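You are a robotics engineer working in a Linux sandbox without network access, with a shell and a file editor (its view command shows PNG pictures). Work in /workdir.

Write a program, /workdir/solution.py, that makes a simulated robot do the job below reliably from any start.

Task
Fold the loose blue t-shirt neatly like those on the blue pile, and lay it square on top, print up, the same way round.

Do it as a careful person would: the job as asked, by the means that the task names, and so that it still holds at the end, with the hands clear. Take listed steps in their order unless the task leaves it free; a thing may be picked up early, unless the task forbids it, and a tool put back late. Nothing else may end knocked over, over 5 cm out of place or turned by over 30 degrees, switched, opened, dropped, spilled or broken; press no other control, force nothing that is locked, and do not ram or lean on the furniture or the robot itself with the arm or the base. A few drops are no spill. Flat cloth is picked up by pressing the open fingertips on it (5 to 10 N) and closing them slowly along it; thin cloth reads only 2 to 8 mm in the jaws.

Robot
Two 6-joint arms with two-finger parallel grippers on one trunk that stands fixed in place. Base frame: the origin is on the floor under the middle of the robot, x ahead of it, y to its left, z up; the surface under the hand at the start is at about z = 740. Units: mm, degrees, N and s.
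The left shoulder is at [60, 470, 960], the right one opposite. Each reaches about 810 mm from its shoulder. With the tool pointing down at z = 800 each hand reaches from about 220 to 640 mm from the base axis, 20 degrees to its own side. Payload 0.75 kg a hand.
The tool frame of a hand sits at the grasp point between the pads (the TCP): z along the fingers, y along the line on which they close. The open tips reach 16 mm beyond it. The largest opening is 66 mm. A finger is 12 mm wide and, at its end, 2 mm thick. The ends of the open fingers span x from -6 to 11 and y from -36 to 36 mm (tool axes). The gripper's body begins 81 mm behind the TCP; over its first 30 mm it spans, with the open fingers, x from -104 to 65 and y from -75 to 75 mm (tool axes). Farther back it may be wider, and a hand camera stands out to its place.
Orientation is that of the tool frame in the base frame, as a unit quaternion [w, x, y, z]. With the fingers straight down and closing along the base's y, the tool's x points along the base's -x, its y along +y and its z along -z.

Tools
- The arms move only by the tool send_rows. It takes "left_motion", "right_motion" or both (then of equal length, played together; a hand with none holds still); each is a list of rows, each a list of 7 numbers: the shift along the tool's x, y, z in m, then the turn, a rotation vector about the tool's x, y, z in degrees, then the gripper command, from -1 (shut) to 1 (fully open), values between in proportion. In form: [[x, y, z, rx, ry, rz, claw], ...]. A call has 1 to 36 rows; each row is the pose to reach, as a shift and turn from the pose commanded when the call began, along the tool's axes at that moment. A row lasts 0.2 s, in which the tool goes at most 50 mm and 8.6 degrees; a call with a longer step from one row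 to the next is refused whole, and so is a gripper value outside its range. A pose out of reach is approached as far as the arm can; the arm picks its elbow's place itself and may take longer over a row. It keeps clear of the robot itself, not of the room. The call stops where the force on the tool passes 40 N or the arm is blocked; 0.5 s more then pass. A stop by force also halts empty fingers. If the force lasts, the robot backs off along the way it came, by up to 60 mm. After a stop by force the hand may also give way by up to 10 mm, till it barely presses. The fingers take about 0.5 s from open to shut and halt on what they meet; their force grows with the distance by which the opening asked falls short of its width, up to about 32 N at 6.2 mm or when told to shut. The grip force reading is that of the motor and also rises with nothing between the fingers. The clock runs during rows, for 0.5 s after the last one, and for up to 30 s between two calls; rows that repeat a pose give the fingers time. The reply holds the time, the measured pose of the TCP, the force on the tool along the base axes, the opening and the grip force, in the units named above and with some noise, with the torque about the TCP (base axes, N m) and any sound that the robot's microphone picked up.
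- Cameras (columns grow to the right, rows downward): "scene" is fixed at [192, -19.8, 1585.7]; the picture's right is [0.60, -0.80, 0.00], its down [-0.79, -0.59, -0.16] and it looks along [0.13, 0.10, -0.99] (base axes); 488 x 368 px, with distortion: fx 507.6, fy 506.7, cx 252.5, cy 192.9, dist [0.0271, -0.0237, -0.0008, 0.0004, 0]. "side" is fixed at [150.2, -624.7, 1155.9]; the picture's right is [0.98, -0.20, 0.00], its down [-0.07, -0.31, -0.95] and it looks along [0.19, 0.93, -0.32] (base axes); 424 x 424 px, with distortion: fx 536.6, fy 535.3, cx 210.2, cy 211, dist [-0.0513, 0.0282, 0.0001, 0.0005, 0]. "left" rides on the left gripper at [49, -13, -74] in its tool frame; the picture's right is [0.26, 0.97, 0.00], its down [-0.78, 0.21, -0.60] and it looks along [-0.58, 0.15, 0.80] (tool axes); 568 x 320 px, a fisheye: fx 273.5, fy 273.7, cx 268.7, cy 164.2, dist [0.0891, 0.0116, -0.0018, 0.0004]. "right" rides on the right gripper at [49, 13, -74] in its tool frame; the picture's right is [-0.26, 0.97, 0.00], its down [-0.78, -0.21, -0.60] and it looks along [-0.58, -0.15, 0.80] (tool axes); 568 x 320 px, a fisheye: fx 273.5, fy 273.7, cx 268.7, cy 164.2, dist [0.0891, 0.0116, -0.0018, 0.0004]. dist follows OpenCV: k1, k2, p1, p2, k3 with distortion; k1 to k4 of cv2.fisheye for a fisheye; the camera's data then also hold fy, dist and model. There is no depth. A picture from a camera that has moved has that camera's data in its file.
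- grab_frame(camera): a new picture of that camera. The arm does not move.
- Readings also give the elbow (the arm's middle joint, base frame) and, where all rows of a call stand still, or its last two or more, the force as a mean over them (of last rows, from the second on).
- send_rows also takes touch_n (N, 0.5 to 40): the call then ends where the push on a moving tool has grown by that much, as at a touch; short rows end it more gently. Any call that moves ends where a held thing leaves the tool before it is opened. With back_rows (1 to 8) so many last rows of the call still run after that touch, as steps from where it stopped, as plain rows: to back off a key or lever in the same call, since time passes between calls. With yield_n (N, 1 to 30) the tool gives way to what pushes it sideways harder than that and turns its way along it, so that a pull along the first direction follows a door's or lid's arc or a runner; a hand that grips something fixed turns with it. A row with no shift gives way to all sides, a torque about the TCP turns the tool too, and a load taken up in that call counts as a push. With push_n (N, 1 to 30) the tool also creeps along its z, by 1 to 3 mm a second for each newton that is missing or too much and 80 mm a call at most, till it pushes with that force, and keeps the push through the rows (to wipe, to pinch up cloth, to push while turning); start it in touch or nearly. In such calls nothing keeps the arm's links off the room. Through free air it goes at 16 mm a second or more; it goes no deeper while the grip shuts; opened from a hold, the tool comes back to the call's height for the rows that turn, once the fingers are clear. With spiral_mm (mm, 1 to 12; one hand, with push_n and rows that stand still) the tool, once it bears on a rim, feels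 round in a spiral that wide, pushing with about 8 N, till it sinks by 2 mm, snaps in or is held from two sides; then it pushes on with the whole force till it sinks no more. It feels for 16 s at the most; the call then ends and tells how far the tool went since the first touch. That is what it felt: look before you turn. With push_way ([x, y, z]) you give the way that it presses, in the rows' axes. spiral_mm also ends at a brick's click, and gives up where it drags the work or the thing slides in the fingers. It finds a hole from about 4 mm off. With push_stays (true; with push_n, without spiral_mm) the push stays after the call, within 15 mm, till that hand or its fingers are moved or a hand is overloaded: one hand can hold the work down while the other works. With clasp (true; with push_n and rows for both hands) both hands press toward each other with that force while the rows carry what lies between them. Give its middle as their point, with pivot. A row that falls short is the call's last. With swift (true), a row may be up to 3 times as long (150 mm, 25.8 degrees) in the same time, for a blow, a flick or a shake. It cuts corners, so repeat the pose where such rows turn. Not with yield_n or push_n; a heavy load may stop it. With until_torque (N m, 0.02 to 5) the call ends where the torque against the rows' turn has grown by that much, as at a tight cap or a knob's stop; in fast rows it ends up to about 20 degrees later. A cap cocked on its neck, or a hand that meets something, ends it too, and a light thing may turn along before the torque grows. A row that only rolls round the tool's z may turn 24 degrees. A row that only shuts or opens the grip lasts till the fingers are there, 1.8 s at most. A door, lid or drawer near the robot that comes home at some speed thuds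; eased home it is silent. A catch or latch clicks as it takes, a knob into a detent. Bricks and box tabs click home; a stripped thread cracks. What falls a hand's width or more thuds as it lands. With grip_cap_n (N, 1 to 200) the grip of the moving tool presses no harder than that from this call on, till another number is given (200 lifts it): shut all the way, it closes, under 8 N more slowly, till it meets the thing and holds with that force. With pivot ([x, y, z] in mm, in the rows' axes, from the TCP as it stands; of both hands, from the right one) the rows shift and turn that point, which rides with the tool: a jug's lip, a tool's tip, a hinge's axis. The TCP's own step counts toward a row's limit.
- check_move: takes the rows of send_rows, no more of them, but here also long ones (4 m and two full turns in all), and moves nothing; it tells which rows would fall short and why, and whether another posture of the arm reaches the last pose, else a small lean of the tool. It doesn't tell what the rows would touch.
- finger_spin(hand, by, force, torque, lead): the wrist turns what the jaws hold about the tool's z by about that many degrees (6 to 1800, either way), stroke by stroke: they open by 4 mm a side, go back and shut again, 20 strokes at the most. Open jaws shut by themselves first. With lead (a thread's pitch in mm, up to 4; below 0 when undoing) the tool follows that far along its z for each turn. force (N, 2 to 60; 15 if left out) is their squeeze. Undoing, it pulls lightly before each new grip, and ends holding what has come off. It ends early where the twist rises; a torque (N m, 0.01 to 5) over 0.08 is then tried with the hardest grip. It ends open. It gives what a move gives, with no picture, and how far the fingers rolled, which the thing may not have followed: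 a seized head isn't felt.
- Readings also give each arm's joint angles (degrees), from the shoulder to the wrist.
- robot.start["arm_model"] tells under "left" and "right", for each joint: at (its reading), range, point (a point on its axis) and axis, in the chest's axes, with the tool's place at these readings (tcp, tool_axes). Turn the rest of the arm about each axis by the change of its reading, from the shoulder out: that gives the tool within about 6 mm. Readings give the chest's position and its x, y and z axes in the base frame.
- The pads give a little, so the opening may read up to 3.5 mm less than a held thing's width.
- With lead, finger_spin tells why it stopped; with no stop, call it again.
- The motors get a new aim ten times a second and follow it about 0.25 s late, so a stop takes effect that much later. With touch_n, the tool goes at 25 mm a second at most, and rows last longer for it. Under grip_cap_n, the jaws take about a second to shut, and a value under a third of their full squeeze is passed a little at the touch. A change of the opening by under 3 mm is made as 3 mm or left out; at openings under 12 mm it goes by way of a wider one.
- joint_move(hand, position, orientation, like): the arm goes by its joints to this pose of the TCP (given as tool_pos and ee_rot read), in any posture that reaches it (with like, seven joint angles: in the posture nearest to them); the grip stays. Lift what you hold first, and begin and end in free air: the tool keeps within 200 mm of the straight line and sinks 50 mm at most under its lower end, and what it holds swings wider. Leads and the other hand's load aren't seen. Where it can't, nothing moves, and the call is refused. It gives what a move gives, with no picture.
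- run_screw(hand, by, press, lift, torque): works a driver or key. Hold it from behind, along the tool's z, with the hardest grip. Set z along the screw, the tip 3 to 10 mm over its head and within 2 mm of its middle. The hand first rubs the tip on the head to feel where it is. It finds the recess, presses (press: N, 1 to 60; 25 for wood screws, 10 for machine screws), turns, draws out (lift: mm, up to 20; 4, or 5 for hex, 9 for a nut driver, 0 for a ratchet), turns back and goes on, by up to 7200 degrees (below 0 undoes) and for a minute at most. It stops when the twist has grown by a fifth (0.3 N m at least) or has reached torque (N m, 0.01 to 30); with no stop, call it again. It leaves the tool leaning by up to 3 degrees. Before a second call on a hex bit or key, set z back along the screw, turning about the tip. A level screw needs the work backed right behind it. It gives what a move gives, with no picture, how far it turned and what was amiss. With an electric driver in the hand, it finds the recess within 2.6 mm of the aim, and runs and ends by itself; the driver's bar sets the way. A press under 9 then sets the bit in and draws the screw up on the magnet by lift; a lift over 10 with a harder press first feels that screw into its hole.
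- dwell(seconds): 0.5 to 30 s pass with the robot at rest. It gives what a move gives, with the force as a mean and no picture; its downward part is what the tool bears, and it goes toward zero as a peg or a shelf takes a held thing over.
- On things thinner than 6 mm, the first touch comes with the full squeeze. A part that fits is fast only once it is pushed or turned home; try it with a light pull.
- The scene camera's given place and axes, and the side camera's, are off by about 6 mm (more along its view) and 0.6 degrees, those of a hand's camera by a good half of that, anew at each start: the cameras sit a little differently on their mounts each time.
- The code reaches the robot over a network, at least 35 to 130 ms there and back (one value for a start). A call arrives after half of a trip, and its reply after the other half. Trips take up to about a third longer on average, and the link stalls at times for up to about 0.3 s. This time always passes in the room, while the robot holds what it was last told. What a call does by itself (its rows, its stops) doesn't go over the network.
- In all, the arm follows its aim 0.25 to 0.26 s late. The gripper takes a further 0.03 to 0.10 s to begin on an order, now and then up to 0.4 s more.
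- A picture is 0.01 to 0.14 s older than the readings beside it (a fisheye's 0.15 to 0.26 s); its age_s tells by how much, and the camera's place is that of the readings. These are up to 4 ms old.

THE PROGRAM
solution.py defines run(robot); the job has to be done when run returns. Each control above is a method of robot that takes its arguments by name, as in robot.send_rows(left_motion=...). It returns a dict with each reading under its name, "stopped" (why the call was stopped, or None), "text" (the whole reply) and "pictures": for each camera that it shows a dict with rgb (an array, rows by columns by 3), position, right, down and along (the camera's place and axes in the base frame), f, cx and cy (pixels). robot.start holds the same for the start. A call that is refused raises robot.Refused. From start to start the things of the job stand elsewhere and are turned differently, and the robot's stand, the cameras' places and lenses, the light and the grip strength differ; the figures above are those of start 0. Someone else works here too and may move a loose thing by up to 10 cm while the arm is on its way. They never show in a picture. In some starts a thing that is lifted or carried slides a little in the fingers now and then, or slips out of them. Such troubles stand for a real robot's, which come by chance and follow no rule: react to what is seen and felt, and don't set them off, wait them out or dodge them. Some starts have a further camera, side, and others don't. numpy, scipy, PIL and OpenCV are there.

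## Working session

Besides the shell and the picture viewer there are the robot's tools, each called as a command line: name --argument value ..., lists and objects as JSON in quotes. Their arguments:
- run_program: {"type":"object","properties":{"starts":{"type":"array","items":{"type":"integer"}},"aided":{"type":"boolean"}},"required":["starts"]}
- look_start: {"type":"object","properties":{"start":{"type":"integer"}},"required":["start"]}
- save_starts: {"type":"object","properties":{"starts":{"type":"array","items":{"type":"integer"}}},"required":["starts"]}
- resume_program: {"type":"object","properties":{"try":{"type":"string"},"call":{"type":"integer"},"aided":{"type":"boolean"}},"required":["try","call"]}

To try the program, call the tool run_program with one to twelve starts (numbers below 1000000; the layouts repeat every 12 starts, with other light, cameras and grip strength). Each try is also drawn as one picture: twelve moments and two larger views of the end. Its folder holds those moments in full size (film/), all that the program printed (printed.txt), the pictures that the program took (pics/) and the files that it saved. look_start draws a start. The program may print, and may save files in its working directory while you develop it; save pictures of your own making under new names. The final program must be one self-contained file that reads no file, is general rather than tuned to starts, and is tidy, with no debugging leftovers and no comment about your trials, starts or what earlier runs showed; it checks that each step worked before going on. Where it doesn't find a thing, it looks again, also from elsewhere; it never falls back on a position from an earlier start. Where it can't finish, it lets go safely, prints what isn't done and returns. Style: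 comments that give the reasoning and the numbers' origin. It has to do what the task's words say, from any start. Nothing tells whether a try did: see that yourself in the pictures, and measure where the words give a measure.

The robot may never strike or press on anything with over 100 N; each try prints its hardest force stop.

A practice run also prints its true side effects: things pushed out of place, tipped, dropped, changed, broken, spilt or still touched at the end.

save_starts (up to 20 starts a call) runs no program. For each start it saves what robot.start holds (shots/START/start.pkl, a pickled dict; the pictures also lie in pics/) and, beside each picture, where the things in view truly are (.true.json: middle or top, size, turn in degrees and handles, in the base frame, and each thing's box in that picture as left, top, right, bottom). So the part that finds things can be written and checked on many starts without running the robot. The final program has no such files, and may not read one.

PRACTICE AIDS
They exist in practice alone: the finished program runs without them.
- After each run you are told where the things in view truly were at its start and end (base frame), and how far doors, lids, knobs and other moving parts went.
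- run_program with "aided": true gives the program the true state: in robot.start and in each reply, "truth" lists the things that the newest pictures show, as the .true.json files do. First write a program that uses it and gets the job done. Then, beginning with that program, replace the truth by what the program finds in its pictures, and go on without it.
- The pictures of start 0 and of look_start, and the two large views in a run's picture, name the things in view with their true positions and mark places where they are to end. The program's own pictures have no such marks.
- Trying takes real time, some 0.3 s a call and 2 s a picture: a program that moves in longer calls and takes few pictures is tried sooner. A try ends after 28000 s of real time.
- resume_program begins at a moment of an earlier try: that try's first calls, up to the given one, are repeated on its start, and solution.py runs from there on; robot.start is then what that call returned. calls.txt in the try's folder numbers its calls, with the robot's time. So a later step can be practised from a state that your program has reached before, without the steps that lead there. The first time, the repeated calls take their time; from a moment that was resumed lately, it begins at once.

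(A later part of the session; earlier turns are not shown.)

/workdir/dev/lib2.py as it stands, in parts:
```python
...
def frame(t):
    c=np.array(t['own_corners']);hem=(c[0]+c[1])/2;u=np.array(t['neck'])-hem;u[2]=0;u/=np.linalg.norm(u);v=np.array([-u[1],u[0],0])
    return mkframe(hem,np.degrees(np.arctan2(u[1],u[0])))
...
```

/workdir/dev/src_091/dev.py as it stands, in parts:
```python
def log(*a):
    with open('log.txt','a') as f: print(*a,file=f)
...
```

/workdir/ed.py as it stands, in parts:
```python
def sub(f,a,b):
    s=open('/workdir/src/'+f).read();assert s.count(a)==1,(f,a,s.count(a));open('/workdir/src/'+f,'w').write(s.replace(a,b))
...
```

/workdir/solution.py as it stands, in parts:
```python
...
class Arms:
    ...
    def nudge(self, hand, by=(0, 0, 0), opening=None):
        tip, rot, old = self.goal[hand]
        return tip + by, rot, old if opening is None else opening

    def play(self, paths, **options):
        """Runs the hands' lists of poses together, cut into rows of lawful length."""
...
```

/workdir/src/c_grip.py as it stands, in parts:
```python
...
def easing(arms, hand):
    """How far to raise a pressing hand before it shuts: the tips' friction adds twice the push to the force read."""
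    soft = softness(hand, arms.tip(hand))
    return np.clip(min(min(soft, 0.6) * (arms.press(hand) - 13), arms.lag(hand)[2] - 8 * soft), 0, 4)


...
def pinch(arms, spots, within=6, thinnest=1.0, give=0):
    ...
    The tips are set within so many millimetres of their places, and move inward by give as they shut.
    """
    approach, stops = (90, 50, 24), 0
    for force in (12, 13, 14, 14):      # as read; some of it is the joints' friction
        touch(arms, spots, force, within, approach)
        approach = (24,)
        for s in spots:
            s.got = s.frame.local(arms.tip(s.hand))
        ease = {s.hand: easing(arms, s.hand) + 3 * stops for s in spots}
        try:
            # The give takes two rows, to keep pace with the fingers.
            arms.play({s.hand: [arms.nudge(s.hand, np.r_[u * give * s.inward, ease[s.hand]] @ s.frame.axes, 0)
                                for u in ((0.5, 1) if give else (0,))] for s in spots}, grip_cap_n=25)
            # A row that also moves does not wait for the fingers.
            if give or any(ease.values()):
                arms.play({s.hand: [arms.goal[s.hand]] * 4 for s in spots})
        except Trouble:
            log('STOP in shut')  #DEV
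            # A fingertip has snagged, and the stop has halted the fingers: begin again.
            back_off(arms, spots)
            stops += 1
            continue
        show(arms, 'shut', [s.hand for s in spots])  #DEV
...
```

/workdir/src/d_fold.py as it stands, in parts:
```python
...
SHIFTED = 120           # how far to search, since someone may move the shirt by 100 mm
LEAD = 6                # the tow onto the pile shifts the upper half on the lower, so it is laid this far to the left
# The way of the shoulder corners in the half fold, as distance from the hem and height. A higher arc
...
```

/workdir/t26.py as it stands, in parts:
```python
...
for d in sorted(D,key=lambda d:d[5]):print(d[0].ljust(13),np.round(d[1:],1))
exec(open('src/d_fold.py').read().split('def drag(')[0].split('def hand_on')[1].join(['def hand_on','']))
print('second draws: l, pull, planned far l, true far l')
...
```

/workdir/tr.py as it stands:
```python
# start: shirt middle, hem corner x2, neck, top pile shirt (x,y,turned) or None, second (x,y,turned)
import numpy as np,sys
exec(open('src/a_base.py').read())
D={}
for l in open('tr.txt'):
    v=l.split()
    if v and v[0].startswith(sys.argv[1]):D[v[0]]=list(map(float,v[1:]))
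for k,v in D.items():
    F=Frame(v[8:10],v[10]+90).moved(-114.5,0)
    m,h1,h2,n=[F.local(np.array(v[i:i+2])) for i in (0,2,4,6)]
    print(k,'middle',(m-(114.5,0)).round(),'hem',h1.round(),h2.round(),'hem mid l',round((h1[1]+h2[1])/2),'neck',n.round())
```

```bash
cd /workdir; cat > /tmp/e.py <<'E'
from ed import *
sub('c_grip.py','''        ease = {s.hand: easing(arms, s.hand) + 3 * stops for s in spots}
        try:
            # The give takes two rows, to keep pace with the fingers.
            arms.play({s.hand: [arms.nudge(s.hand, np.r_[u * give * s.inward, ease[s.hand]] @ s.frame.axes, 0)
                                for u in ((0.5, 1) if give else (0,))] for s in spots}, grip_cap_n=25)
''','''        # The give drives the outer finger into the cloth, so the hand rises a little with it.
        ease = {s.hand: easing(arms, s.hand) + give / 20 + 3 * stops for s in spots}
        try:
            arms.play({s.hand: [arms.nudge(s.hand, np.r_[give * s.inward, ease[s.hand]] @ s.frame.axes, 0)]
                       for s in spots}, grip_cap_n=25)
''')
sub('c_grip.py','if give or any(ease.values()):','if any(ease.values()):')
sub('d_fold.py','LEAD = 6 ','LEAD = 5 ')
E
PYTHONPATH=. python /tmp/e.py; python mk.py final; cp solution.py dev/solution_098.py; cp -r src dev/src_098; python -m pyflakes solution.py 2>/dev/null; python -c "
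import ast;s=open('solution.py').read();ast.parse(s);print(len(s.splitlines()),max(map(len,s.splitlines())))"; grep -n "DEV\|log(\|truth(\|show(" solution.py; diff dev/solution_091.py solution.py
```

```text
1165 119
610c610,611
<         ease = {s.hand: easing(arms, s.hand) + 3 * stops for s in spots}
---
>         # The give drives the outer finger into the cloth, so the hand rises a little with it.
>         ease = {s.hand: easing(arms, s.hand) + give / 20 + 3 * stops for s in spots}
615c616
<             if give or any(ease.values()):
---
>             if any(ease.values()):
650c651
< LEAD = 4                # the tow onto the pile shifts the upper half on the lower, so it is laid this far to the left
---
> LEAD = 5                # the tow onto the pile shifts the upper half on the lower, so it is laid this far to the left
654c655
<                       (114, 92), (98, 60), (90, 30)], float)
---
>                       (114, 92), (96, 60), (86, 30)], float)
844c845
<         # Along each corner's diagonal, and deep enough to take the folded-in shoulder too.
---
>         # Along each corner's diagonal, and deep enough to take the folded-in shoulder too: four layers in all.
846c847
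<                         z=TABLE + 7) for side in (1, -1)]
---
>                         top=CLOTH + 4, z=TABLE + 7) for side in (1, -1)]
861,863c862,864
<     taken = corner.frame(*corner.got, corner.rise)
<     # Each corner lands 5 mm farther in than it was, and flies 6 more inside, so that the shoulders stay slack.
<     landing = frame(begin + end - corner.got[0], corner.got[1] + LEAD - 5 * side)
---
>     taken = corner.frame(*corner.got, corner.top + corner.rise - CLOTH)
>     # Each corner lands 9 mm farther in than it was, and flies 6 more inside, so that the shoulders stay slack.
>     landing = frame(begin + end - corner.got[0], corner.got[1] + LEAD - 9 * side)
909a911,913
> # Pinching the fold, the hand moves inward by nearly a finger's stroke. The finger on the cloth then stays
> # put, instead of dragging wrinkles into the upper half.
> FOLD_GIVE = 19
982c986
<     It follows like a trailer whose axle lies 165 mm behind the hand. So the way is planned for that
---
>     It follows like a trailer whose axle lies 152 mm behind the hand. So the way is planned for that
988c992
<     pinch(arms, [grip], within=7)
---
>     pinch(arms, [grip], within=7, give=FOLD_GIVE)
992,993c996,998
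<     drawbar, beside = 165, -335
<     start, goal = grip.frame(drawbar + grip.got[0], grip.got[1]), pile(drawbar + OVERHANG, beside)
---
>     drawbar, beside = 152, -335
>     axle = drawbar + grip.got[0] + FOLD_GIVE - 8
>     start, goal = grip.frame(axle, grip.got[1]), pile(axle + OVERHANG, beside)
1002,1003c1007,1008
<     arms.play({'left': [pose('left', axle + drawbar * unit(t) + [0, 0, TABLE + 25], posture(t - 90), spare=35)
<                         for axle, t in axles]})
---
>     arms.play({'left': [pose('left', at + drawbar * unit(t) + [0, 0, TABLE + 25], posture(t - 90), spare=35)
>                         for at, t in axles]})
1007c1012
<     return Frame(goal, heading).moved(-drawbar, 0)
---
>     return Frame(goal, heading).moved(-axle, 0)
1103,1105c1108,1110
<     pinch(arms, [grip], within=7)
<     # Shutting the jaws has drawn the fold 5 mm already.
<     way = grip.got + np.linspace(0, pull[:2] + (5, 0), 6)
---
>     pinch(arms, [grip], within=7, give=FOLD_GIVE)
>     # The jaws have gathered the fold toward the inner finger; of that give, 8 mm are slack.
>     way = grip.got + np.linspace((FOLD_GIVE, 0), pull[:2] + (FOLD_GIVE - 8, 0), 6)
```

run_program --starts '[204,205,206,207,208,209,210,211,212,213,214,215]' --aided false

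```text
start 204: the program ran to its end; ended at 201 s after 144 calls; force stops 0; side effects: none; picture: runs/098_start204/film.png
truly, at the start (base frame, mm): blue t-shirt middle [457.0, -1.0, 742.0], its own corners (two of the hem, then the upper outer ends) [[304.0, -242.0, 742.0], [180.0, 67.0, 742.0], [469.0, 276.0, 743.0], [657.0, -192.0, 743.0]], the middle of its top edge [645.0, 75.0, 742.0], 100% lying open; folded blue t-shirt middle [363.0, 419.0, 792.0], turned -88.0 degrees; folded blue t-shirt middle [376.0, 420.0, 771.0], turned -87.0 degrees
truly, at the end (base frame, mm): blue t-shirt middle [358.0, 423.0, 816.0], its own corners (two of the hem, then the upper outer ends) [[450.0, 497.0, 808.0], [452.0, 364.0, 808.0], [380.0, 424.0, 815.0], [375.0, 411.0, 807.0]], the middle of its top edge [462.0, 426.0, 810.0], 25% lying open; folded blue t-shirt middle [363.0, 419.0, 792.0], turned -88.0 degrees; folded blue t-shirt middle [376.0, 419.0, 771.0], turned -87.0 degrees; folded blue t-shirt middle [369.0, 423.0, 750.0], turned -90.0 degrees

start 205: the program ran to its end; ended at 205 s after 145 calls; force stops 0; side effects: none; picture: runs/098_start205/film.png
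truly, at the start (base frame, mm): blue t-shirt middle [432.0, 63.0, 742.0], its own corners (two of the hem, then the upper outer ends) [[191.0, -89.0, 742.0], [211.0, 243.0, 742.0], [562.0, 308.0, 743.0], [532.0, -195.0, 743.0]], the middle of its top edge [635.0, 51.0, 742.0], 100% lying open; folded blue t-shirt middle [373.0, 536.0, 792.0], turned -116.0 degrees; folded blue t-shirt middle [379.0, 533.0, 771.0], turned -115.0 degrees; folded blue t-shirt middle [376.0, 541.0, 750.0], turned -117.0 degrees
truly, at the end (base frame, mm): blue t-shirt middle [366.0, 543.0, 815.0], its own corners (two of the hem, then the upper outer ends) [[475.0, 570.0, 808.0], [420.0, 436.0, 809.0], [415.0, 539.0, 814.0], [362.0, 504.0, 807.0]], the middle of its top edge [472.0, 506.0, 804.0], 28% lying open; folded blue t-shirt middle [373.0, 535.0, 792.0], turned -116.0 degrees; folded blue t-shirt middle [379.0, 533.0, 771.0], turned -115.0 degrees; folded blue t-shirt middle [376.0, 541.0, 750.0], turned -117.0 degrees

start 206: the program ran to its end; ended at 210 s after 153 calls; force stops 0; side effects: none; picture: runs/098_start206/film.png
truly, at the start (base frame, mm): blue t-shirt middle [458.0, 92.0, 742.0], its own corners (two of the hem, then the upper outer ends) [[243.0, -95.0, 742.0], [212.0, 236.0, 742.0], [549.0, 354.0, 743.0], [596.0, -148.0, 743.0]], the middle of its top edge [660.0, 111.0, 742.0], 100% lying open; folded blue t-shirt middle [398.0, 500.0, 792.0], turned -115.0 degrees; folded blue t-shirt middle [405.0, 496.0, 771.0], turned -113.0 degrees; folded blue t-shirt middle [401.0, 505.0, 750.0], turned -116.0 degrees
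truly, at the end (base frame, mm): blue t-shirt middle [393.0, 503.0, 815.0], its own corners (two of the hem, then the upper outer ends) [[489.0, 508.0, 812.0], [447.0, 410.0, 808.0], [421.0, 524.0, 818.0], [387.0, 525.0, 807.0]], the middle of its top edge [496.0, 464.0, 804.0], 27% lying open; folded blue t-shirt middle [400.0, 499.0, 792.0], turned -115.0 degrees; folded blue t-shirt middle [405.0, 496.0, 771.0], turned -113.0 degrees; folded blue t-shirt middle [402.0, 505.0, 750.0], turned -116.0 degrees

start 207: the program ran to its end; ended at 195 s after 143 calls; force stops 0; side effects: none; picture: runs/098_start207/film.png
truly, at the start (base frame, mm): blue t-shirt middle [438.0, 28.0, 742.0], its own corners (two of the hem, then the upper outer ends) [[197.0, -123.0, 742.0], [218.0, 209.0, 742.0], [569.0, 273.0, 743.0], [537.0, -231.0, 743.0]], the middle of its top edge [641.0, 16.0, 742.0], 100% lying open; folded blue t-shirt middle [375.0, 505.0, 792.0], turned -114.0 degrees; folded blue t-shirt middle [382.0, 501.0, 771.0], turned -113.0 degrees; folded blue t-shirt middle [378.0, 510.0, 750.0], turned -116.0 degrees
truly, at the end (base frame, mm): blue t-shirt middle [369.0, 507.0, 815.0], its own corners (two of the hem, then the upper outer ends) [[476.0, 535.0, 808.0], [430.0, 395.0, 808.0], [401.0, 526.0, 818.0], [368.0, 525.0, 813.0]], the middle of its top edge [466.0, 461.0, 810.0], 27% lying open; folded blue t-shirt middle [377.0, 504.0, 792.0], turned -114.0 degrees; folded blue t-shirt middle [382.0, 501.0, 771.0], turned -113.0 degrees; folded blue t-shirt middle [379.0, 510.0, 750.0], turned -116.0 degrees

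start 208: the program ran to its end; ended at 216 s after 158 calls; force stops 2, the hardest at 46 N; side effects: none; picture: runs/098_start208/film.png
truly, at the start (base frame, mm): blue t-shirt middle [451.0, 41.0, 742.0], its own corners (two of the hem, then the upper outer ends) [[212.0, -115.0, 742.0], [228.0, 218.0, 742.0], [578.0, 287.0, 743.0], [554.0, -217.0, 743.0]], the middle of its top edge [654.0, 31.0, 742.0], 100% lying open; folded blue t-shirt middle [339.0, 468.0, 792.0], turned -106.0 degrees; folded blue t-shirt middle [347.0, 460.0, 771.0], turned -105.0 degrees; folded blue t-shirt middle [342.0, 469.0, 750.0], turned -108.0 degrees
truly, at the end (base frame, mm): blue t-shirt middle [331.0, 472.0, 815.0], its own corners (two of the hem, then the upper outer ends) [[438.0, 511.0, 808.0], [393.0, 369.0, 808.0], [378.0, 506.0, 817.0], [328.0, 484.0, 810.0]], the middle of its top edge [432.0, 429.0, 804.0], 27% lying open; folded blue t-shirt middle [342.0, 467.0, 792.0], turned -106.0 degrees; folded blue t-shirt middle [347.0, 460.0, 771.0], turned -105.0 degrees; folded blue t-shirt middle [342.0, 469.0, 750.0], turned -108.0 degrees

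start 209: the program ran to its end; ended at 210 s after 145 calls; force stops 0; side effects: none; picture: runs/098_start209/film.png
truly, at the start (base frame, mm): blue t-shirt middle [446.0, -66.0, 742.0], its own corners (two of the hem, then the upper outer ends) [[228.0, -250.0, 742.0], [202.0, 82.0, 742.0], [541.0, 194.0, 743.0], [580.0, -308.0, 743.0]], the middle of its top edge [648.0, -50.0, 742.0], 100% lying open; folded blue t-shirt middle [395.0, 393.0, 792.0], turned -90.0 degrees; folded blue t-shirt middle [407.0, 392.0, 771.0], turned -89.0 degrees; folded blue t-shirt middle [399.0, 396.0, 750.0], turned -92.0 degrees
truly, at the end (base frame, mm): blue t-shirt middle [377.0, 398.0, 815.0], its own corners (two of the hem, then the upper outer ends) [[468.0, 448.0, 813.0], [461.0, 326.0, 808.0], [419.0, 427.0, 807.0], [395.0, 381.0, 811.0]], the middle of its top edge [485.0, 408.0, 805.0], 27% lying open; folded blue t-shirt middle [396.0, 393.0, 792.0], turned -90.0 degrees; folded blue t-shirt middle [408.0, 392.0, 771.0], turned -89.0 degrees; folded blue t-shirt middle [399.0, 395.0, 750.0], turned -92.0 degrees

start 210: the program ran to its end; ended at 209 s after 139 calls; force stops 0; side effects: none; picture: runs/098_start210/film.png
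truly, at the start (base frame, mm): blue t-shirt middle [444.0, -66.0, 742.0], its own corners (two of the hem, then the upper outer ends) [[216.0, -238.0, 742.0], [209.0, 95.0, 742.0], [553.0, 189.0, 743.0], [565.0, -316.0, 743.0]], the middle of its top edge [647.0, -62.0, 742.0], 100% lying open; folded blue t-shirt middle [398.0, 495.0, 792.0], turned -70.0 degrees; folded blue t-shirt middle [409.0, 496.0, 771.0], turned -69.0 degrees
truly, at the end (base frame, mm): blue t-shirt middle [393.0, 490.0, 817.0], its own corners (two of the hem, then the upper outer ends) [[462.0, 568.0, 809.0], [500.0, 456.0, 815.0], [402.0, 538.0, 808.0], [443.0, 474.0, 815.0]], the middle of its top edge [487.0, 529.0, 810.0], 25% lying open; folded blue t-shirt middle [399.0, 495.0, 792.0], turned -70.0 degrees; folded blue t-shirt middle [409.0, 496.0, 771.0], turned -69.0 degrees; folded blue t-shirt middle [402.0, 501.0, 750.0], turned -72.0 degrees

start 211: the program ran to its end; ended at 218 s after 147 calls; force stops 0; side effects: none; picture: runs/098_start211/film.png
truly, at the start (base frame, mm): blue t-shirt middle [430.0, 40.0, 742.0], its own corners (two of the hem, then the upper outer ends) [[189.0, -111.0, 742.0], [210.0, 221.0, 742.0], [561.0, 285.0, 743.0], [528.0, -219.0, 743.0]], the middle of its top edge [633.0, 28.0, 742.0], 100% lying open; folded blue t-shirt middle [377.0, 409.0, 792.0], turned -80.0 degrees; folded blue t-shirt middle [389.0, 415.0, 771.0], turned -79.0 degrees; folded blue t-shirt middle [382.0, 419.0, 750.0], turned -82.0 degrees
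truly, at the end (base frame, mm): blue t-shirt middle [369.0, 412.0, 816.0], its own corners (two of the hem, then the upper outer ends) [[442.0, 500.0, 809.0], [476.0, 349.0, 808.0], [384.0, 474.0, 822.0], [365.0, 395.0, 807.0]], the middle of its top edge [480.0, 436.0, 804.0], 26% lying open; folded blue t-shirt middle [377.0, 409.0, 792.0], turned -80.0 degrees; folded blue t-shirt middle [389.0, 415.0, 771.0], turned -79.0 degrees; folded blue t-shirt middle [382.0, 419.0, 750.0], turned -82.0 degrees

start 212: the program ran to its end; ended at 217 s after 162 calls; force stops 1, the hardest at 40 N; side effects: none; picture: runs/098_start212/film.png
truly, at the start (base frame, mm): blue t-shirt middle [428.0, -39.0, 742.0], its own corners (two of the hem, then the upper outer ends) [[205.0, -217.0, 742.0], [188.0, 115.0, 742.0], [530.0, 219.0, 743.0], [556.0, -285.0, 743.0]], the middle of its top edge [631.0, -28.0, 742.0], 100% lying open; folded blue t-shirt middle [408.0, 385.0, 792.0], turned -69.0 degrees; folded blue t-shirt middle [419.0, 384.0, 771.0], turned -67.0 degrees
truly, at the end (base frame, mm): blue t-shirt middle [406.0, 386.0, 816.0], its own corners (two of the hem, then the upper outer ends) [[461.0, 487.0, 808.0], [522.0, 352.0, 808.0], [424.0, 397.0, 807.0], [446.0, 383.0, 815.0]], the middle of its top edge [501.0, 433.0, 807.0], 27% lying open; folded blue t-shirt middle [409.0, 385.0, 792.0], turned -68.0 degrees; folded blue t-shirt middle [419.0, 384.0, 771.0], turned -67.0 degrees; folded blue t-shirt middle [412.0, 388.0, 750.0], turned -70.0 degrees

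start 213: the program ran to its end; ended at 201 s after 139 calls; force stops 0; side effects: none; picture: runs/098_start213/film.png
truly, at the start (base frame, mm): blue t-shirt middle [451.0, 53.0, 742.0], its own corners (two of the hem, then the upper outer ends) [[223.0, -119.0, 742.0], [216.0, 214.0, 742.0], [560.0, 308.0, 743.0], [572.0, -197.0, 742.0]], the middle of its top edge [654.0, 57.0, 742.0], 100% lying open; folded blue t-shirt middle [388.0, 442.0, 792.0], turned -79.0 degrees; folded blue t-shirt middle [400.0, 447.0, 771.0], turned -77.0 degrees; folded blue t-shirt middle [393.0, 452.0, 750.0], turned -80.0 degrees
truly, at the end (base frame, mm): blue t-shirt middle [376.0, 440.0, 815.0], its own corners (two of the hem, then the upper outer ends) [[458.0, 520.0, 808.0], [481.0, 375.0, 808.0], [402.0, 471.0, 812.0], [375.0, 433.0, 807.0]], the middle of its top edge [484.0, 460.0, 806.0], 27% lying open; folded blue t-shirt middle [389.0, 442.0, 792.0], turned -79.0 degrees; folded blue t-shirt middle [400.0, 447.0, 771.0], turned -77.0 degrees; folded blue t-shirt middle [393.0, 452.0, 750.0], turned -80.0 degrees

start 214: the program ran to its end; ended at 213 s after 148 calls; force stops 0; side effects: none; picture: runs/098_start214/film.png
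truly, at the start (base frame, mm): blue t-shirt middle [460.0, 68.0, 742.0], its own corners (two of the hem, then the upper outer ends) [[231.0, -102.0, 742.0], [226.0, 231.0, 742.0], [569.0, 321.0, 742.0], [579.0, -183.0, 743.0]], the middle of its top edge [663.0, 71.0, 742.0], 100% lying open; folded blue t-shirt middle [371.0, 412.0, 792.0], turned -70.0 degrees; folded blue t-shirt middle [382.0, 411.0, 771.0], turned -68.0 degrees; folded blue t-shirt middle [374.0, 416.0, 750.0], turned -71.0 degrees
truly, at the end (base frame, mm): blue t-shirt middle [358.0, 408.0, 815.0], its own corners (two of the hem, then the upper outer ends) [[417.0, 505.0, 808.0], [467.0, 373.0, 807.0], [373.0, 431.0, 819.0], [369.0, 403.0, 807.0]], the middle of its top edge [459.0, 441.0, 811.0], 27% lying open; folded blue t-shirt middle [383.0, 413.0, 792.0], turned -69.0 degrees; folded blue t-shirt middle [391.0, 413.0, 771.0], turned -68.0 degrees; folded blue t-shirt middle [383.0, 418.0, 750.0], turned -71.0 degrees

start 215: the program ran to its end; ended at 193 s after 134 calls; force stops 0; side effects: none; picture: runs/098_start215/film.png
truly, at the start (base frame, mm): blue t-shirt middle [437.0, 20.0, 742.0], its own corners (two of the hem, then the upper outer ends) [[199.0, -137.0, 742.0], [213.0, 196.0, 742.0], [563.0, 267.0, 743.0], [541.0, -237.0, 743.0]], the middle of its top edge [640.0, 11.0, 742.0], 100% lying open; folded blue t-shirt middle [344.0, 496.0, 792.0], turned -64.0 degrees; folded blue t-shirt middle [354.0, 495.0, 771.0], turned -63.0 degrees
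truly, at the end (base frame, mm): blue t-shirt middle [336.0, 494.0, 816.0], its own corners (two of the hem, then the upper outer ends) [[395.0, 580.0, 810.0], [455.0, 455.0, 808.0], [340.0, 560.0, 829.0], [351.0, 481.0, 807.0]], the middle of its top edge [432.0, 546.0, 804.0], 27% lying open; folded blue t-shirt middle [344.0, 497.0, 792.0], turned -64.0 degrees; folded blue t-shirt middle [354.0, 495.0, 771.0], turned -63.0 degrees; folded blue t-shirt middle [346.0, 497.0, 750.0], turned -66.0 degrees
```

```bash
cd /workdir; tail -2 tr.txt; cat >> tr.txt <<'E'
098_204 358 423 450 497 452 364 462 426 363 419 -88
098_205 366 543 475 570 420 436 472 506 373 535 -116
098_206 393 503 489 508 447 410 496 464 400 499 -115
098_207 369 507 476 535 430 395 466 461 377 504 -114
098_208 331 472 438 511 393 369 432 429 342 467 -106
098_209 377 398 468 448 461 326 485 408 396 393 -90
098_210 393 490 462 568 500 456 487 529 399 495 -70
098_211 369 412 442 500 476 349 480 436 377 409 -80
098_212 406 386 461 487 522 352 501 433 409 385 -68
098_213 376 440 458 520 481 375 484 460 389 442 -79
098_214 358 408 417 505 467 373 459 441 383 413 -69
098_215 336 494 395 580 455 455 432 546 344 497 -64
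E
python tr.py 098; python e3.py 098; cat runs/098_start2*/printed.txt; cat e3.py
```

```text
091_178 350 405 426 463 468 374 453 438 372 411 -69
091_179 336 492 395 578 455 458 425 541 344 496 -64
098_204 middle [-5.  4.] hem [204.  75.] [202. -58.] hem mid l 8 neck [214.   4.]
098_205 middle [-10.   4.] hem [191.  76.] [200. -68.] hem mid l 4 neck [216.  17.]
098_206 middle [-8.  1.] hem [191.  46.] [195. -61.] hem mid l -8 neck [216.   9.]
098_207 middle [-9. -1.] hem [192.  69.] [207. -78.] hem mid l -5 neck [213.  -3.]
098_208 middle [-12.   2.] hem [195.  69.] [191. -80.] hem mid l -6 neck [211. -12.]
098_209 middle [-19.   5.] hem [186.  55.] [180. -67.] hem mid l -6 neck [204.  15.]
098_210 middle [-7. -3.] hem [199.  47.] [196. -71.] hem mid l -12 neck [209.   2.]
098_211 middle [-7.  4.] hem [194.  78.] [202. -76.] hem mid l 1 neck [221.   9.]
098_212 middle [-2.  2.] hem [201.  75.] [207. -73.] hem mid l 1 neck [218.  10.]
098_213 middle [-13.   1.] hem [197.  63.] [192. -83.] hem mid l -10 neck [211.  -0.]
098_214 middle [-25.   4.] hem [179.  74.] [179. -67.] hem mid l 3 neck [195.  -1.]
098_215 middle [-9.  1.] hem [197.  52.] [196. -86.] hem mid l -17 neck [215.   5.]
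098_start204 near 4.0 left [87, 91, 94] 95.0 right [85, 91, 90] 93.0 width 188.0
098_start205 near -4.0 left [85, 93, 99] 99.0 right [86, 97, 103] 104.0 width 203.0
098_start206 near -0.0 left [78, 89, 97] 98.0 right [94, 92, 88] 95.0 width 193.0
098_start207 near 4.0 left [92, 99, 104] 104.0 right [92, 95, 98] 99.0 width 203.0
098_start208 near 0.0 left [97, 99, 102] 103.0 right [88, 96, 106] 108.0 width 211.0
098_start209 near -10.0 left [100, 108, 113] 114.0 right [93, 100, 103] 103.0 width 217.0
098_start210 near -0.0 left [81, 89, 92] 93.0 right [88, 91, 93] 95.0 width 188.0
098_start211 near 2.0 left [85, 99, 103] 104.0 right [86, 90, 94] 95.0 width 199.0
098_start212 near -0.0 left [87, 96, 102] 103.0 right [87, 94, 100] 100.0 width 203.0
098_start213 near -4.0 left [93, 100, 99] 101.0 right [92, 101, 105] 106.0 width 207.0
098_start214 near -4.0 left [92, 98, 102] 103.0 right [95, 99, 99] 100.0 width 203.0
098_start215 near -0.0 left [83, 91, 95] 97.0 right [85, 99, 106] 108.0 width 205.0
# unaided runs: bare pile view and last top view, rectified about the pile as the program's own gauge finds it; outline of the pile's nominal size drawn in
import glob,cv2,numpy as np,sys
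from geo import *
exec(open('solution.py').read())
ims=[]
for r in sorted(glob.glob(f'runs/{sys.argv[1]}*'),key=lambda r:int(r.split('start')[1])):
    ps=[p for p in map(loadpic,sorted(glob.glob(r+'/pics/*left.png'))[1:]) if p['position'][2]>1060 and p['along'][2]<-.9]
    last=ps[-1];same=[p for p in ps if np.linalg.norm(np.array(p['position'])-last['position'])<8 and np.dot(p['right'],last['right'])>.999]
    t=[l.split() for l in open('tr.txt') if l.startswith(r[5:9]+r.split('start')[1]+' ')][0];F=Frame(np.array(t[9:11],float),float(t[11])+90).moved(-114.5,0)
    for bare in same[:-1][::-1][::-1]:
        try:G=locate(bare,PILE,F,60,z=PILE_RIM)
        except Trouble:continue
        for _ in range(2):
            rim=silhouette(bare,PILE,G,PILE_RIM);G=centred(G,rim,(45,165)).moved(near_end(rim),0)
        break
    rim=silhouette(last,FOLDED,G,PILE_TOP+10);v=rim[rim[:,0]<215]
    print(r[5:],'near',near_end(rim).round(),'left',[round(side_at(rim,1,a,15)) for a in (30,100,170)],v[:,1].max().round(),'right',[round(side_at(rim,-1,a,15)) for a in (30,100,170)],-v[:,1].min().round(),'width',np.ptp(v[:,1]).round())
    im=np.ascontiguousarray(plan_view(last,np.ascontiguousarray(last['rgb'][:,:,::-1]),G.moved(115,0),PILE_TOP+10,160,1)[0][::-1,::-1])
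    P=np.array([(160-l,160-(a-115)) for a,l in PILE]).round().astype('i4');cv2.polylines(im,[P],True,(0,255,255),1)
    cv2.putText(im,r.split('start')[1],(3,14),0,0.45,(0,255,255),1);ims.append(im)
c=4
while len(ims)%c:ims.append(ims[0]*0)
cv2.imwrite('m.png',np.vstack([np.hstack(ims[i:i+c]) for i in range(0,len(ims),c)]))
```

View /workdir/m.png

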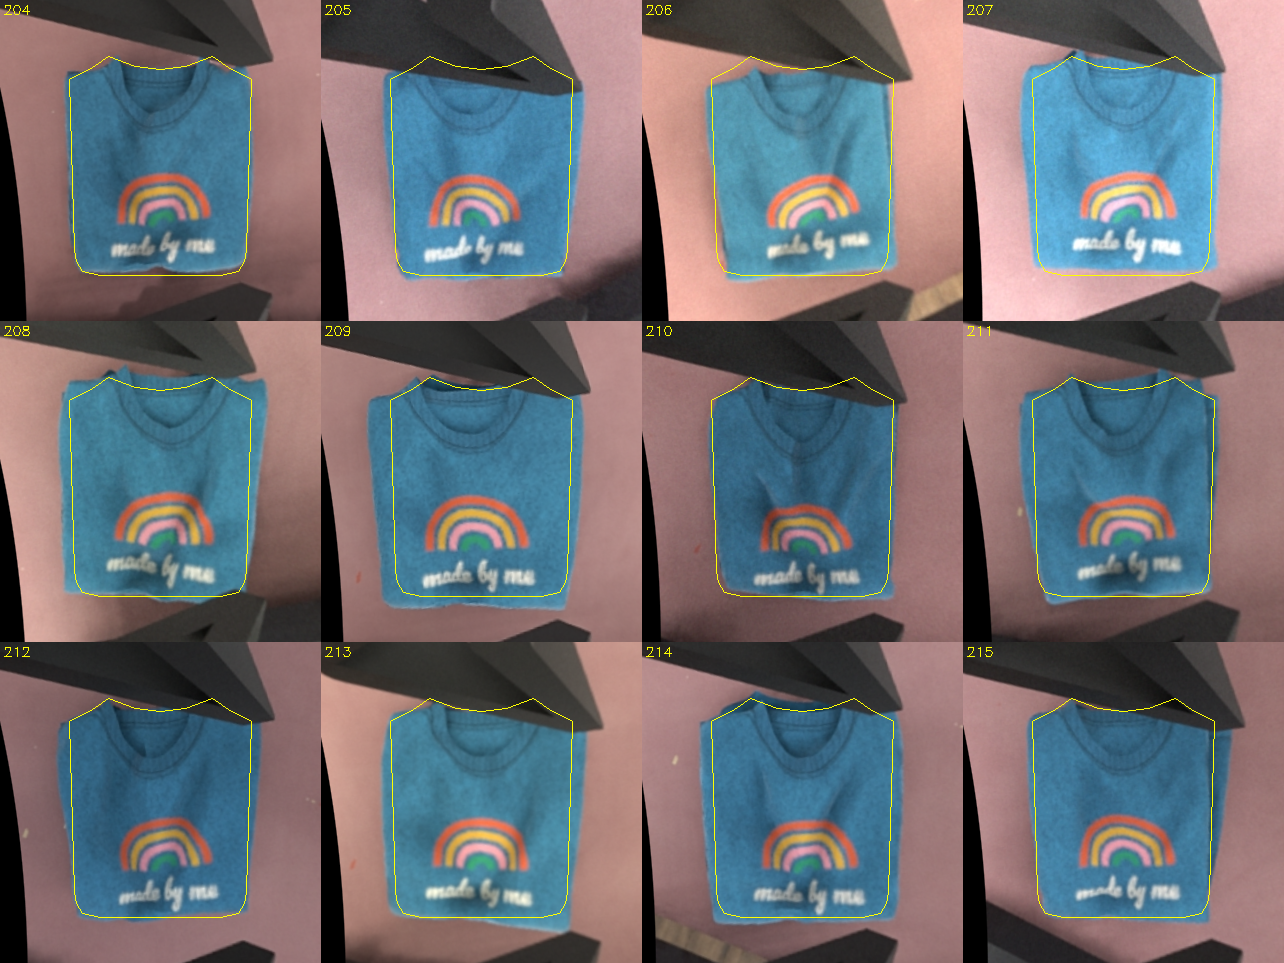

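```bash
cd /workdir; ls runs/098_start208; grep -n -i "stop" runs/098_start208/calls.txt | cut -c1-250; grep -n -i "stop" runs/098_start212/calls.txt | cut -c1-250; tail -52 runs/098_start208/calls.txt | cut -c1-200
```

```text
calls.txt
film
film.png
pics
printed.txt
solution.py
107 146.8 s grab_frame
108 150.7 s send_rows
109 153.1 s send_rows
110 156.2 s send_rows
111 156.3 s grab_frame
112 158.7 s send_rows
113 158.8 s grab_frame
114 160.6 s send_rows
115 160.7 s grab_frame
116 162.1 s send_rows
117 162.8 s send_rows
118 163.6 s send_rows
119 164.4 s send_rows
120 165.1 s send_rows
121 165.9 s send_rows
122 166.7 s send_rows
123 167.9 s send_rows
124 169.3 s send_rows
125 171.1 s send_rows
126 173.2 s send_rows
127 175.2 s send_rows
128 175.3 s grab_frame
129 177.9 s send_rows
130 178.0 s grab_frame
131 179.4 s send_rows
132 180.2 s send_rows
133 180.9 s send_rows
134 181.7 s send_rows
135 182.5 s send_rows
136 183.4 s send_rows
137 184.2 s send_rows
138 185.4 s send_rows
139 187.6 s send_rows
140 188.4 s send_rows
141 188.4 s grab_frame
142 189.8 s send_rows
143 190.6 s send_rows
144 191.4 s send_rows
145 192.6 s send_rows
146 194.4 s send_rows
147 195.2 s send_rows
148 195.2 s grab_frame
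149 196.7 s send_rows
150 197.4 s send_rows
151 198.2 s send_rows
152 199.5 s send_rows
153 200.8 s send_rows
154 202.7 s send_rows
155 209.4 s send_rows
156 211.6 s send_rows
157 211.6 s grab_frame
158 215.7 s send_rows
```

```bash
cd /workdir; tail -45 runs/098_start212/calls.txt | cut -c1-200; echo; tail -36 runs/098_start214/calls.txt | cut -c1-200; cat z1.py
```

```text
118 140.8 s grab_frame
119 148.6 s send_rows
120 154.0 s send_rows
121 156.5 s send_rows
122 159.5 s send_rows
123 162.6 s send_rows
124 162.7 s grab_frame
125 167.5 s send_rows
126 167.6 s grab_frame
127 171.5 s send_rows
128 171.6 s grab_frame
129 172.4 s send_rows
130 172.5 s grab_frame
131 174.0 s send_rows
132 174.0 s grab_frame
133 175.1 s send_rows
134 177.7 s send_rows
135 177.7 s grab_frame
136 179.4 s send_rows
137 179.4 s grab_frame
138 180.9 s send_rows
139 181.7 s send_rows
140 183.0 s send_rows
141 184.4 s send_rows
142 184.5 s grab_frame
143 188.7 s send_rows
144 191.3 s send_rows
145 194.5 s send_rows
146 194.5 s grab_frame
147 197.1 s send_rows
148 197.1 s grab_frame
149 198.9 s send_rows
150 199.0 s grab_frame
151 200.4 s send_rows
152 201.2 s send_rows
153 202.0 s send_rows
154 202.8 s send_rows
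155 203.5 s send_rows
156 204.3 s send_rows
157 205.7 s send_rows
158 207.5 s send_rows
159 209.7 s send_rows
160 211.6 s send_rows
161 211.7 s grab_frame
162 216.6 s send_rows

113 164.7 s send_rows
114 167.8 s send_rows
115 167.9 s grab_frame
116 170.4 s send_rows
117 170.4 s grab_frame
118 172.2 s send_rows
119 172.3 s grab_frame
120 173.7 s send_rows
121 174.4 s send_rows
122 175.2 s send_rows
123 175.9 s send_rows
124 176.7 s send_rows
125 177.4 s send_rows
126 178.2 s send_rows
127 179.0 s send_rows
128 180.4 s send_rows
129 182.1 s send_rows
130 188.9 s send_rows
131 190.8 s send_rows
132 190.9 s grab_frame
133 193.5 s send_rows
134 193.6 s grab_frame
135 194.9 s send_rows
136 195.7 s send_rows
137 196.4 s send_rows
138 197.2 s send_rows
139 197.9 s send_rows
140 198.7 s send_rows
141 199.4 s send_rows
142 201.2 s send_rows
143 202.5 s send_rows
144 204.3 s send_rows
145 206.2 s send_rows
146 208.2 s send_rows
147 208.2 s grab_frame
148 213.0 s send_rows
import glob,cv2,numpy as np,sys
from geo import *
exec(open('solution.py').read())
ims=[]
for k in sys.argv[2:]:
    r=f'runs/{sys.argv[1]}_start{k}'
    ps=[p for p in map(loadpic,sorted(glob.glob(r+'/pics/*left.png'))[1:]) if p['position'][2]>1060 and p['along'][2]<-.9]
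    last=ps[-1];same=[p for p in ps if np.linalg.norm(np.array(p['position'])-last['position'])<8 and np.dot(p['right'],last['right'])>.999]
    t=[l.split() for l in open('tr.txt') if l.startswith(r[5:9]+k+' ')][0];F=Frame(np.array(t[9:11],float),float(t[11])+90).moved(-114.5,0)
    for bare in same[:-1]:
        try:G=locate(bare,PILE,F,60,z=PILE_RIM)
        except Trouble:continue
        for _ in range(2):
            rim=silhouette(bare,PILE,G,PILE_RIM);G=centred(G,rim,(45,165)).moved(near_end(rim),0)
        break
    row=[]
    for p,z in ((bare,PILE_RIM),(last,PILE_TOP+10)):
        im=np.ascontiguousarray(plan_view(p,np.ascontiguousarray(p['rgb'][:,:,::-1]),G.moved(115,0),z,140,.5)[0][::-1,::-1])
        for l in range(-120,121,10):cv2.line(im,(280-2*l,0),(280-2*l,8 if l%50 else 16),(0,255,255),1)
        for a in range(-20,251,10):cv2.line(im,(0,280-2*(a-115)),(8 if a%50 else 16,280-2*(a-115)),(0,255,255),1)
        cv2.putText(im,k,(20,34),0,0.6,(0,255,255),1);row.append(im)
    ims.append(np.vstack(row))
cv2.imwrite('m1.png',np.hstack(ims))
```

```bash
cd /workdir; awk '{printf "%s:%s%s ", $1,$2,($4=="grab_frame"?"G":"")} END{print ""}' runs/098_start212/calls.txt; ls runs/098_start212/pics | tr '\n' ' '; echo; grep -h -B3 -A1 "STOPPED" runs/08[3-9]*/log.txt runs/09*/log.txt | grep -v "press \[" | cut -c1-170 | head -60
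```

```text
1:2.6 2:2.6G 3:5.6 4:5.7G 5:7.1 6:7.9 7:8.0G 8:9.4 9:10.8 10:11.5 11:11.6G 12:12.8 13:14.6 14:15.6 15:15.6G 16:17.0 17:17.8 18:17.9G 19:18.7 20:20.1 21:20.1G 22:21.9 23:24.3 24:24.4G 25:27.5 26:27.6G 27:29.0 28:30.0 29:30.1G 30:31.5 31:32.9 32:33.6 33:33.7G 34:35.1 35:36.5 36:37.3 37:37.4G 38:38.4 39:39.8 40:39.9G 41:40.7 42:44.7 43:44.7G 44:46.3 45:46.4G 46:48.3 47:51.5 48:51.6G 49:55.0 50:55.0G 51:56.4 52:57.2 53:57.3G 54:58.7 55:60.1 56:60.9 57:61.0G 58:61.8 59:63.3 60:63.3G 61:64.1 62:66.0 63:66.0G 64:70.2 65:70.2G 66:71.8 67:71.8G 68:73.7 69:77.3 70:77.4G 71:82.5 72:82.6G 73:84.0 74:85.3 75:86.1 76:86.1G 77:87.0 78:88.3 79:89.1 80:90.5 81:92.3 82:96.3 83:96.3G 84:100.4 85:100.5G 86:100.6G 87:102.0 88:102.9 89:103.7 90:103.8G 91:103.9G 92:105.1 93:106.6 94:106.7G 95:112.1 96:112.2G 97:112.3G 98:112.4G 99:112.5G 100:114.3 101:114.4G 102:116.8 103:118.2 104:120.8 105:120.8G 106:125.3 107:125.3G 108:127.1 109:127.2G 110:131.6 111:131.7G 112:135.5 113:135.6G 114:137.0 115:137.8 116:139.3 117:140.7 118:140.8G 119:148.6 120:154.0 121:156.5 122:159.5 123:162.6 124:162.7G 125:167.5 126:167.6G 127:171.5 128:171.6G 129:172.4 130:172.5G 131:174.0 132:174.0G 133:175.1 134:177.7 135:177.7G 136:179.4 137:179.4G 138:180.9 139:181.7 140:183.0 141:184.4 142:184.5G 143:188.7 144:191.3 145:194.5 146:194.5G 147:197.1 148:197.1G 149:198.9 150:199.0G 151:200.4 152:201.2 153:202.0 154:202.8 155:203.5 156:204.3 157:205.7 158:207.5 159:209.7 160:211.6 161:211.7G 162:216.6 
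000_left.json 000_left.png 000_right.json 000_right.png 000_scene.json 000_scene.png 000_side.json 000_side.png 002_scene.json 002_scene.png 004_right.json 004_right.png 008_right.json 008_right.png 012_right.json 012_right.png 017_right.json 017_right.png 020_right.json 020_right.png 024_scene.json 024_scene.png 027_scene.json 027_scene.png 029_right.json 029_right.png 033_right.json 033_right.png 037_right.json 037_right.png 042_right.json 042_right.png 045_scene.json 045_scene.png 048_scene.json 048_scene.png 050_scene.json 050_scene.png 054_scene.json 054_scene.png 056_left.json 056_left.png 060_left.json 060_left.png 064_left.json 064_left.png 068_scene.json 068_scene.png 071_scene.json 071_scene.png 073_scene.json 073_scene.png 075_scene.json 075_scene.png 079_scene.json 079_scene.png 082_right.json 082_right.png 086_right.json 086_right.png 095_scene.json 095_scene.png 097_left.json 097_left.png 098_right.json 098_right.png 103_left.json 103_left.png 104_right.json 104_right.png 107_scene.json 107_scene.png 109_scene.json 109_scene.png 110_left.json 110_left.png 111_right.json 111_right.png 112_scene.json 112_scene.png 114_scene.json 114_scene.png 119_scene.json 119_scene.png 121_left.json 121_left.png 123_left.json 123_left.png 126_scene.json 126_scene.png 128_left.json 128_left.png 134_scene.json 134_scene.png 142_scene.json 142_scene.png 144_left.json 144_left.png 147_left.json 147_left.png 149_left.json 149_left.png 151_left.json 151_left.png 154_left.json 154_left.png 156_left.json 156_left.png 162_scene.json 162_scene.png 167_left.json 167_left.png 169_left.json 169_left.png 171_left.json 171_left.png 183_left.json 183_left.png 
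down t 188.7 | l [318. 541. 795.] e[ 6. -1.  6.] F[-2.  1. 16.] w47.3
  miss left [-0.  2.]
STOPPED stopped in row 1 (left hand): the force on the tool passed its limit at 40 N (the readings are from after the stop); the commanded pose is now the measured one ti
STOP in shut
--
STOPPED stopped in row 1 (left hand): the force on the tool passed its limit at 40 N (the readings are from after the stop); the commanded pose is now the measured one ti
TROUBLE a move was stopped: stopped in row 1 (left hand): the force on the tool passed its limit at 40 N (the readings are from after the stop); the commanded pose is now
--
down t 194.5 | l [266. 489. 798.] e[ 3. -3.  2.] F[-1. -0. 13.] w43.9
  miss left [-0.  1.]
STOPPED stopped in row 2 (left hand): the force on the tool passed its limit at 42 N (the readings are from after the stop); the commanded pose is now the measured one ti
STOP in shut
--
down t 190.2 | l [279. 461. 800.] e[ 3. -3.  5.] F[-1.  1. 14.] w43.5
  miss left [-0.  0.]
STOPPED stopped in row 2 (left hand): the force on the tool passed its limit at 40 N (the readings are from after the stop); the commanded pose is now the measured one ti
STOP in shut
```

```bash
cd /workdir; cat > f3.py <<'E'
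import glob,re,sys,numpy as np,ast
num=lambda s:[float(x) for x in re.findall(r'-?\d+\.?\d*(?:e-?\d+)?',s)]
R=[]
for q in sys.argv[1:]:
  for r in sorted(glob.glob('runs/%s_*'%q)):
    L=open(r+'/log.txt').read()
    T={}
    for m in re.finditer(r'\nTRUTH (\w+) (.*)',L):T[m.group(1)]=ast.literal_eval(m.group(2))
    if 'end' not in T: continue
    def ww(t):
        c=np.array(T[t]['corners'],float)[:,:2];n=np.array(T[t]['neck'],float)[:2]
        mid=c.mean(0);ax=(n-mid)/np.linalg.norm(n-mid);la=np.array([-ax[1],ax[0]])
        a=(c-mid)@ax;o=np.argsort(a)
        return np.linalg.norm(c[o[0]]-c[o[1]]),np.linalg.norm(c[o[2]]-c[o[3]])
    st=num(re.findall(r'\nstrip .* w \[(.*?)\]',L)[-1])
    row=[st[0],st[2],st[4],*ww('drawn'),*ww('half'),*ww('round'),*ww('over'),*ww('end')]
    R.append(row);print(r[5:],np.round(row).astype(int))
R=np.array(R);print('strip35 220 380 | drawn n f| half n f| round n f| over n f| end n f');print(R.mean(0).round());print(R.std(0).round())
for j in range(R.shape[1]-1):print(j,np.corrcoef(R[:,j],R[:,-1])[0,1].round(2),np.polyfit(R[:,j],R[:,-1],1)[0].round(2),end=' | ')
E
python f3.py 089 090 096 097
```

```text
089_start144 [163 166 168 160 162 166 178 156 186 165 181 157 178]
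089_start145 [165 167 169 157 164 174 175 166 180 172 161 166 183]
089_start146 [168 179 175 159 163 178 152 171 159 176 192 171 198]
089_start147 [171 174 169 164 163 177 181 163 189 174 176 168 186]
089_start148 [167 170 171 160 169 175 172 157 175 171 174 165 189]
089_start149 [167 168 167 163 160 166 169 153 185 163 190 156 197]
089_start150 [172 173 172 176 176 178 185 162 186 172 194 164 184]
089_start151 [168 175 178 171 162 178 186 165 186 173 189 167 193]
089_start152 [167 167 166 166 161 166 167 150 171 159 175 154 182]
089_start153 [165 166 166 159 161 167 170 152 177 164 173 154 186]
089_start154 [168 170 172 167 171 166 171 161 180 170 173 164 189]
089_start155 [169 168 169 162 169 173 174 162 184 172 166 164 177]
090_start156 [174 170 167 173 146 178 175 163 177 173 183 163 190]
090_start157 [175 179 172 168 162 176 180 166 190 175 191 170 182]
090_start158 [174 176 179 172 172 178 183 169 194 176 210 168 207]
090_start159 [166 172 170 158 162 167 157 155 165 170 182 165 189]
090_start160 [172 174 178 166 164 178 177 165 178 176 178 167 206]
090_start161 [167 166 168 171 170 177 159 162 184 180 176 177 193]
090_start162 [176 180 184 175 173 187 170 171 190 182 185 175 191]
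090_start163 [170 174 171 162 169 178 175 164 178 175 171 164 182]
090_start164 [172 166 166 173 162 175 163 159 171 170 179 169 196]
090_start165 [168 171 169 163 162 166 173 154 175 160 171 158 176]
090_start166 [173 174 172 169 170 178 174 155 179 174 182 166 199]
090_start167 [167 171 172 162 172 175 181 172 186 185 193 179 179]
096_start180 [158 165 168 156 164 167 169 154 175 160 174 152 163]
096_start181 [169 169 171 171 169 175 181 167 189 172 172 169 177]
096_start182 [166 173 175 164 173 178 190 167 204 172 199 165 200]
096_start183 [167 169 176 162 172 167 174 160 184 174 190 161 195]
096_start184 [173 176 177 167 172 177 176 159 183 174 182 163 188]
096_start185 [181 177 177 182 169 177 187 163 190 173 173 164 191]
096_start186 [180 182 177 182 173 190 191 175 178 185 179 174 189]
096_start187 [168 167 169 163 164 177 174 172 186 185 166 174 201]
096_start188 [169 170 172 170 171 177 172 161 176 173 182 169 186]
096_start189 [167 166 166 169 162 165 159 162 184 176 202 171 214]
096_start190 [169 172 172 167 169 178 166 163 174 173 173 165 171]
096_start191 [165 167 169 162 164 175 178 159 181 173 160 161 193]
097_start192 [166 168 167 165 158 173 177 167 185 174 202 161 188]
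097_start193 [163 171 178 159 163 176 169 169 180 176 195 164 197]
097_start194 [163 170 167 162 162 178 175 163 179 176 175 166 181]
097_start195 [166 167 165 161 160 168 176 150 189 163 165 151 185]
097_start196 [166 170 170 164 164 177 191 159 196 172 186 165 196]
097_start197 [165 167 166 168 167 166 176 150 181 170 214 166 222]
097_start198 [170 169 175 164 170 177 185 159 179 169 196 164 192]
097_start199 [177 175 172 176 166 178 187 176 191 185 170 177 197]
097_start200 [174 171 169 173 162 165 178 152 190 164 178 154 188]
097_start201 [165 172 178 162 160 177 173 161 181 174 171 168 184]
097_start202 [159 172 172 158 164 178 161 162 177 173 182 162 200]
097_start203 [167 167 179 164 162 174 177 167 180 170 161 165 180]
strip35 220 380 | drawn n f| half n f| round n f| over n f| end n f
[169. 171. 172. 166. 166. 174. 175. 162. 182. 173. 181. 165. 190.]
[ 5.  4.  4.  6.  5.  6.  9.  7.  8.  6. 12.  6. 11.]
0 0.13 0.3 | 1 0.1 0.26 | 2 0.1 0.24 | 3 0.22 0.39 | 4 0.04 0.07 | 5 0.06 0.12 | 6 -0.05 -0.06 | 7 0.07 0.12 | 8 0.15 0.2 | 9 0.31 0.54 | 10 0.55 0.47 | 11 0.29 0.49 | 
```

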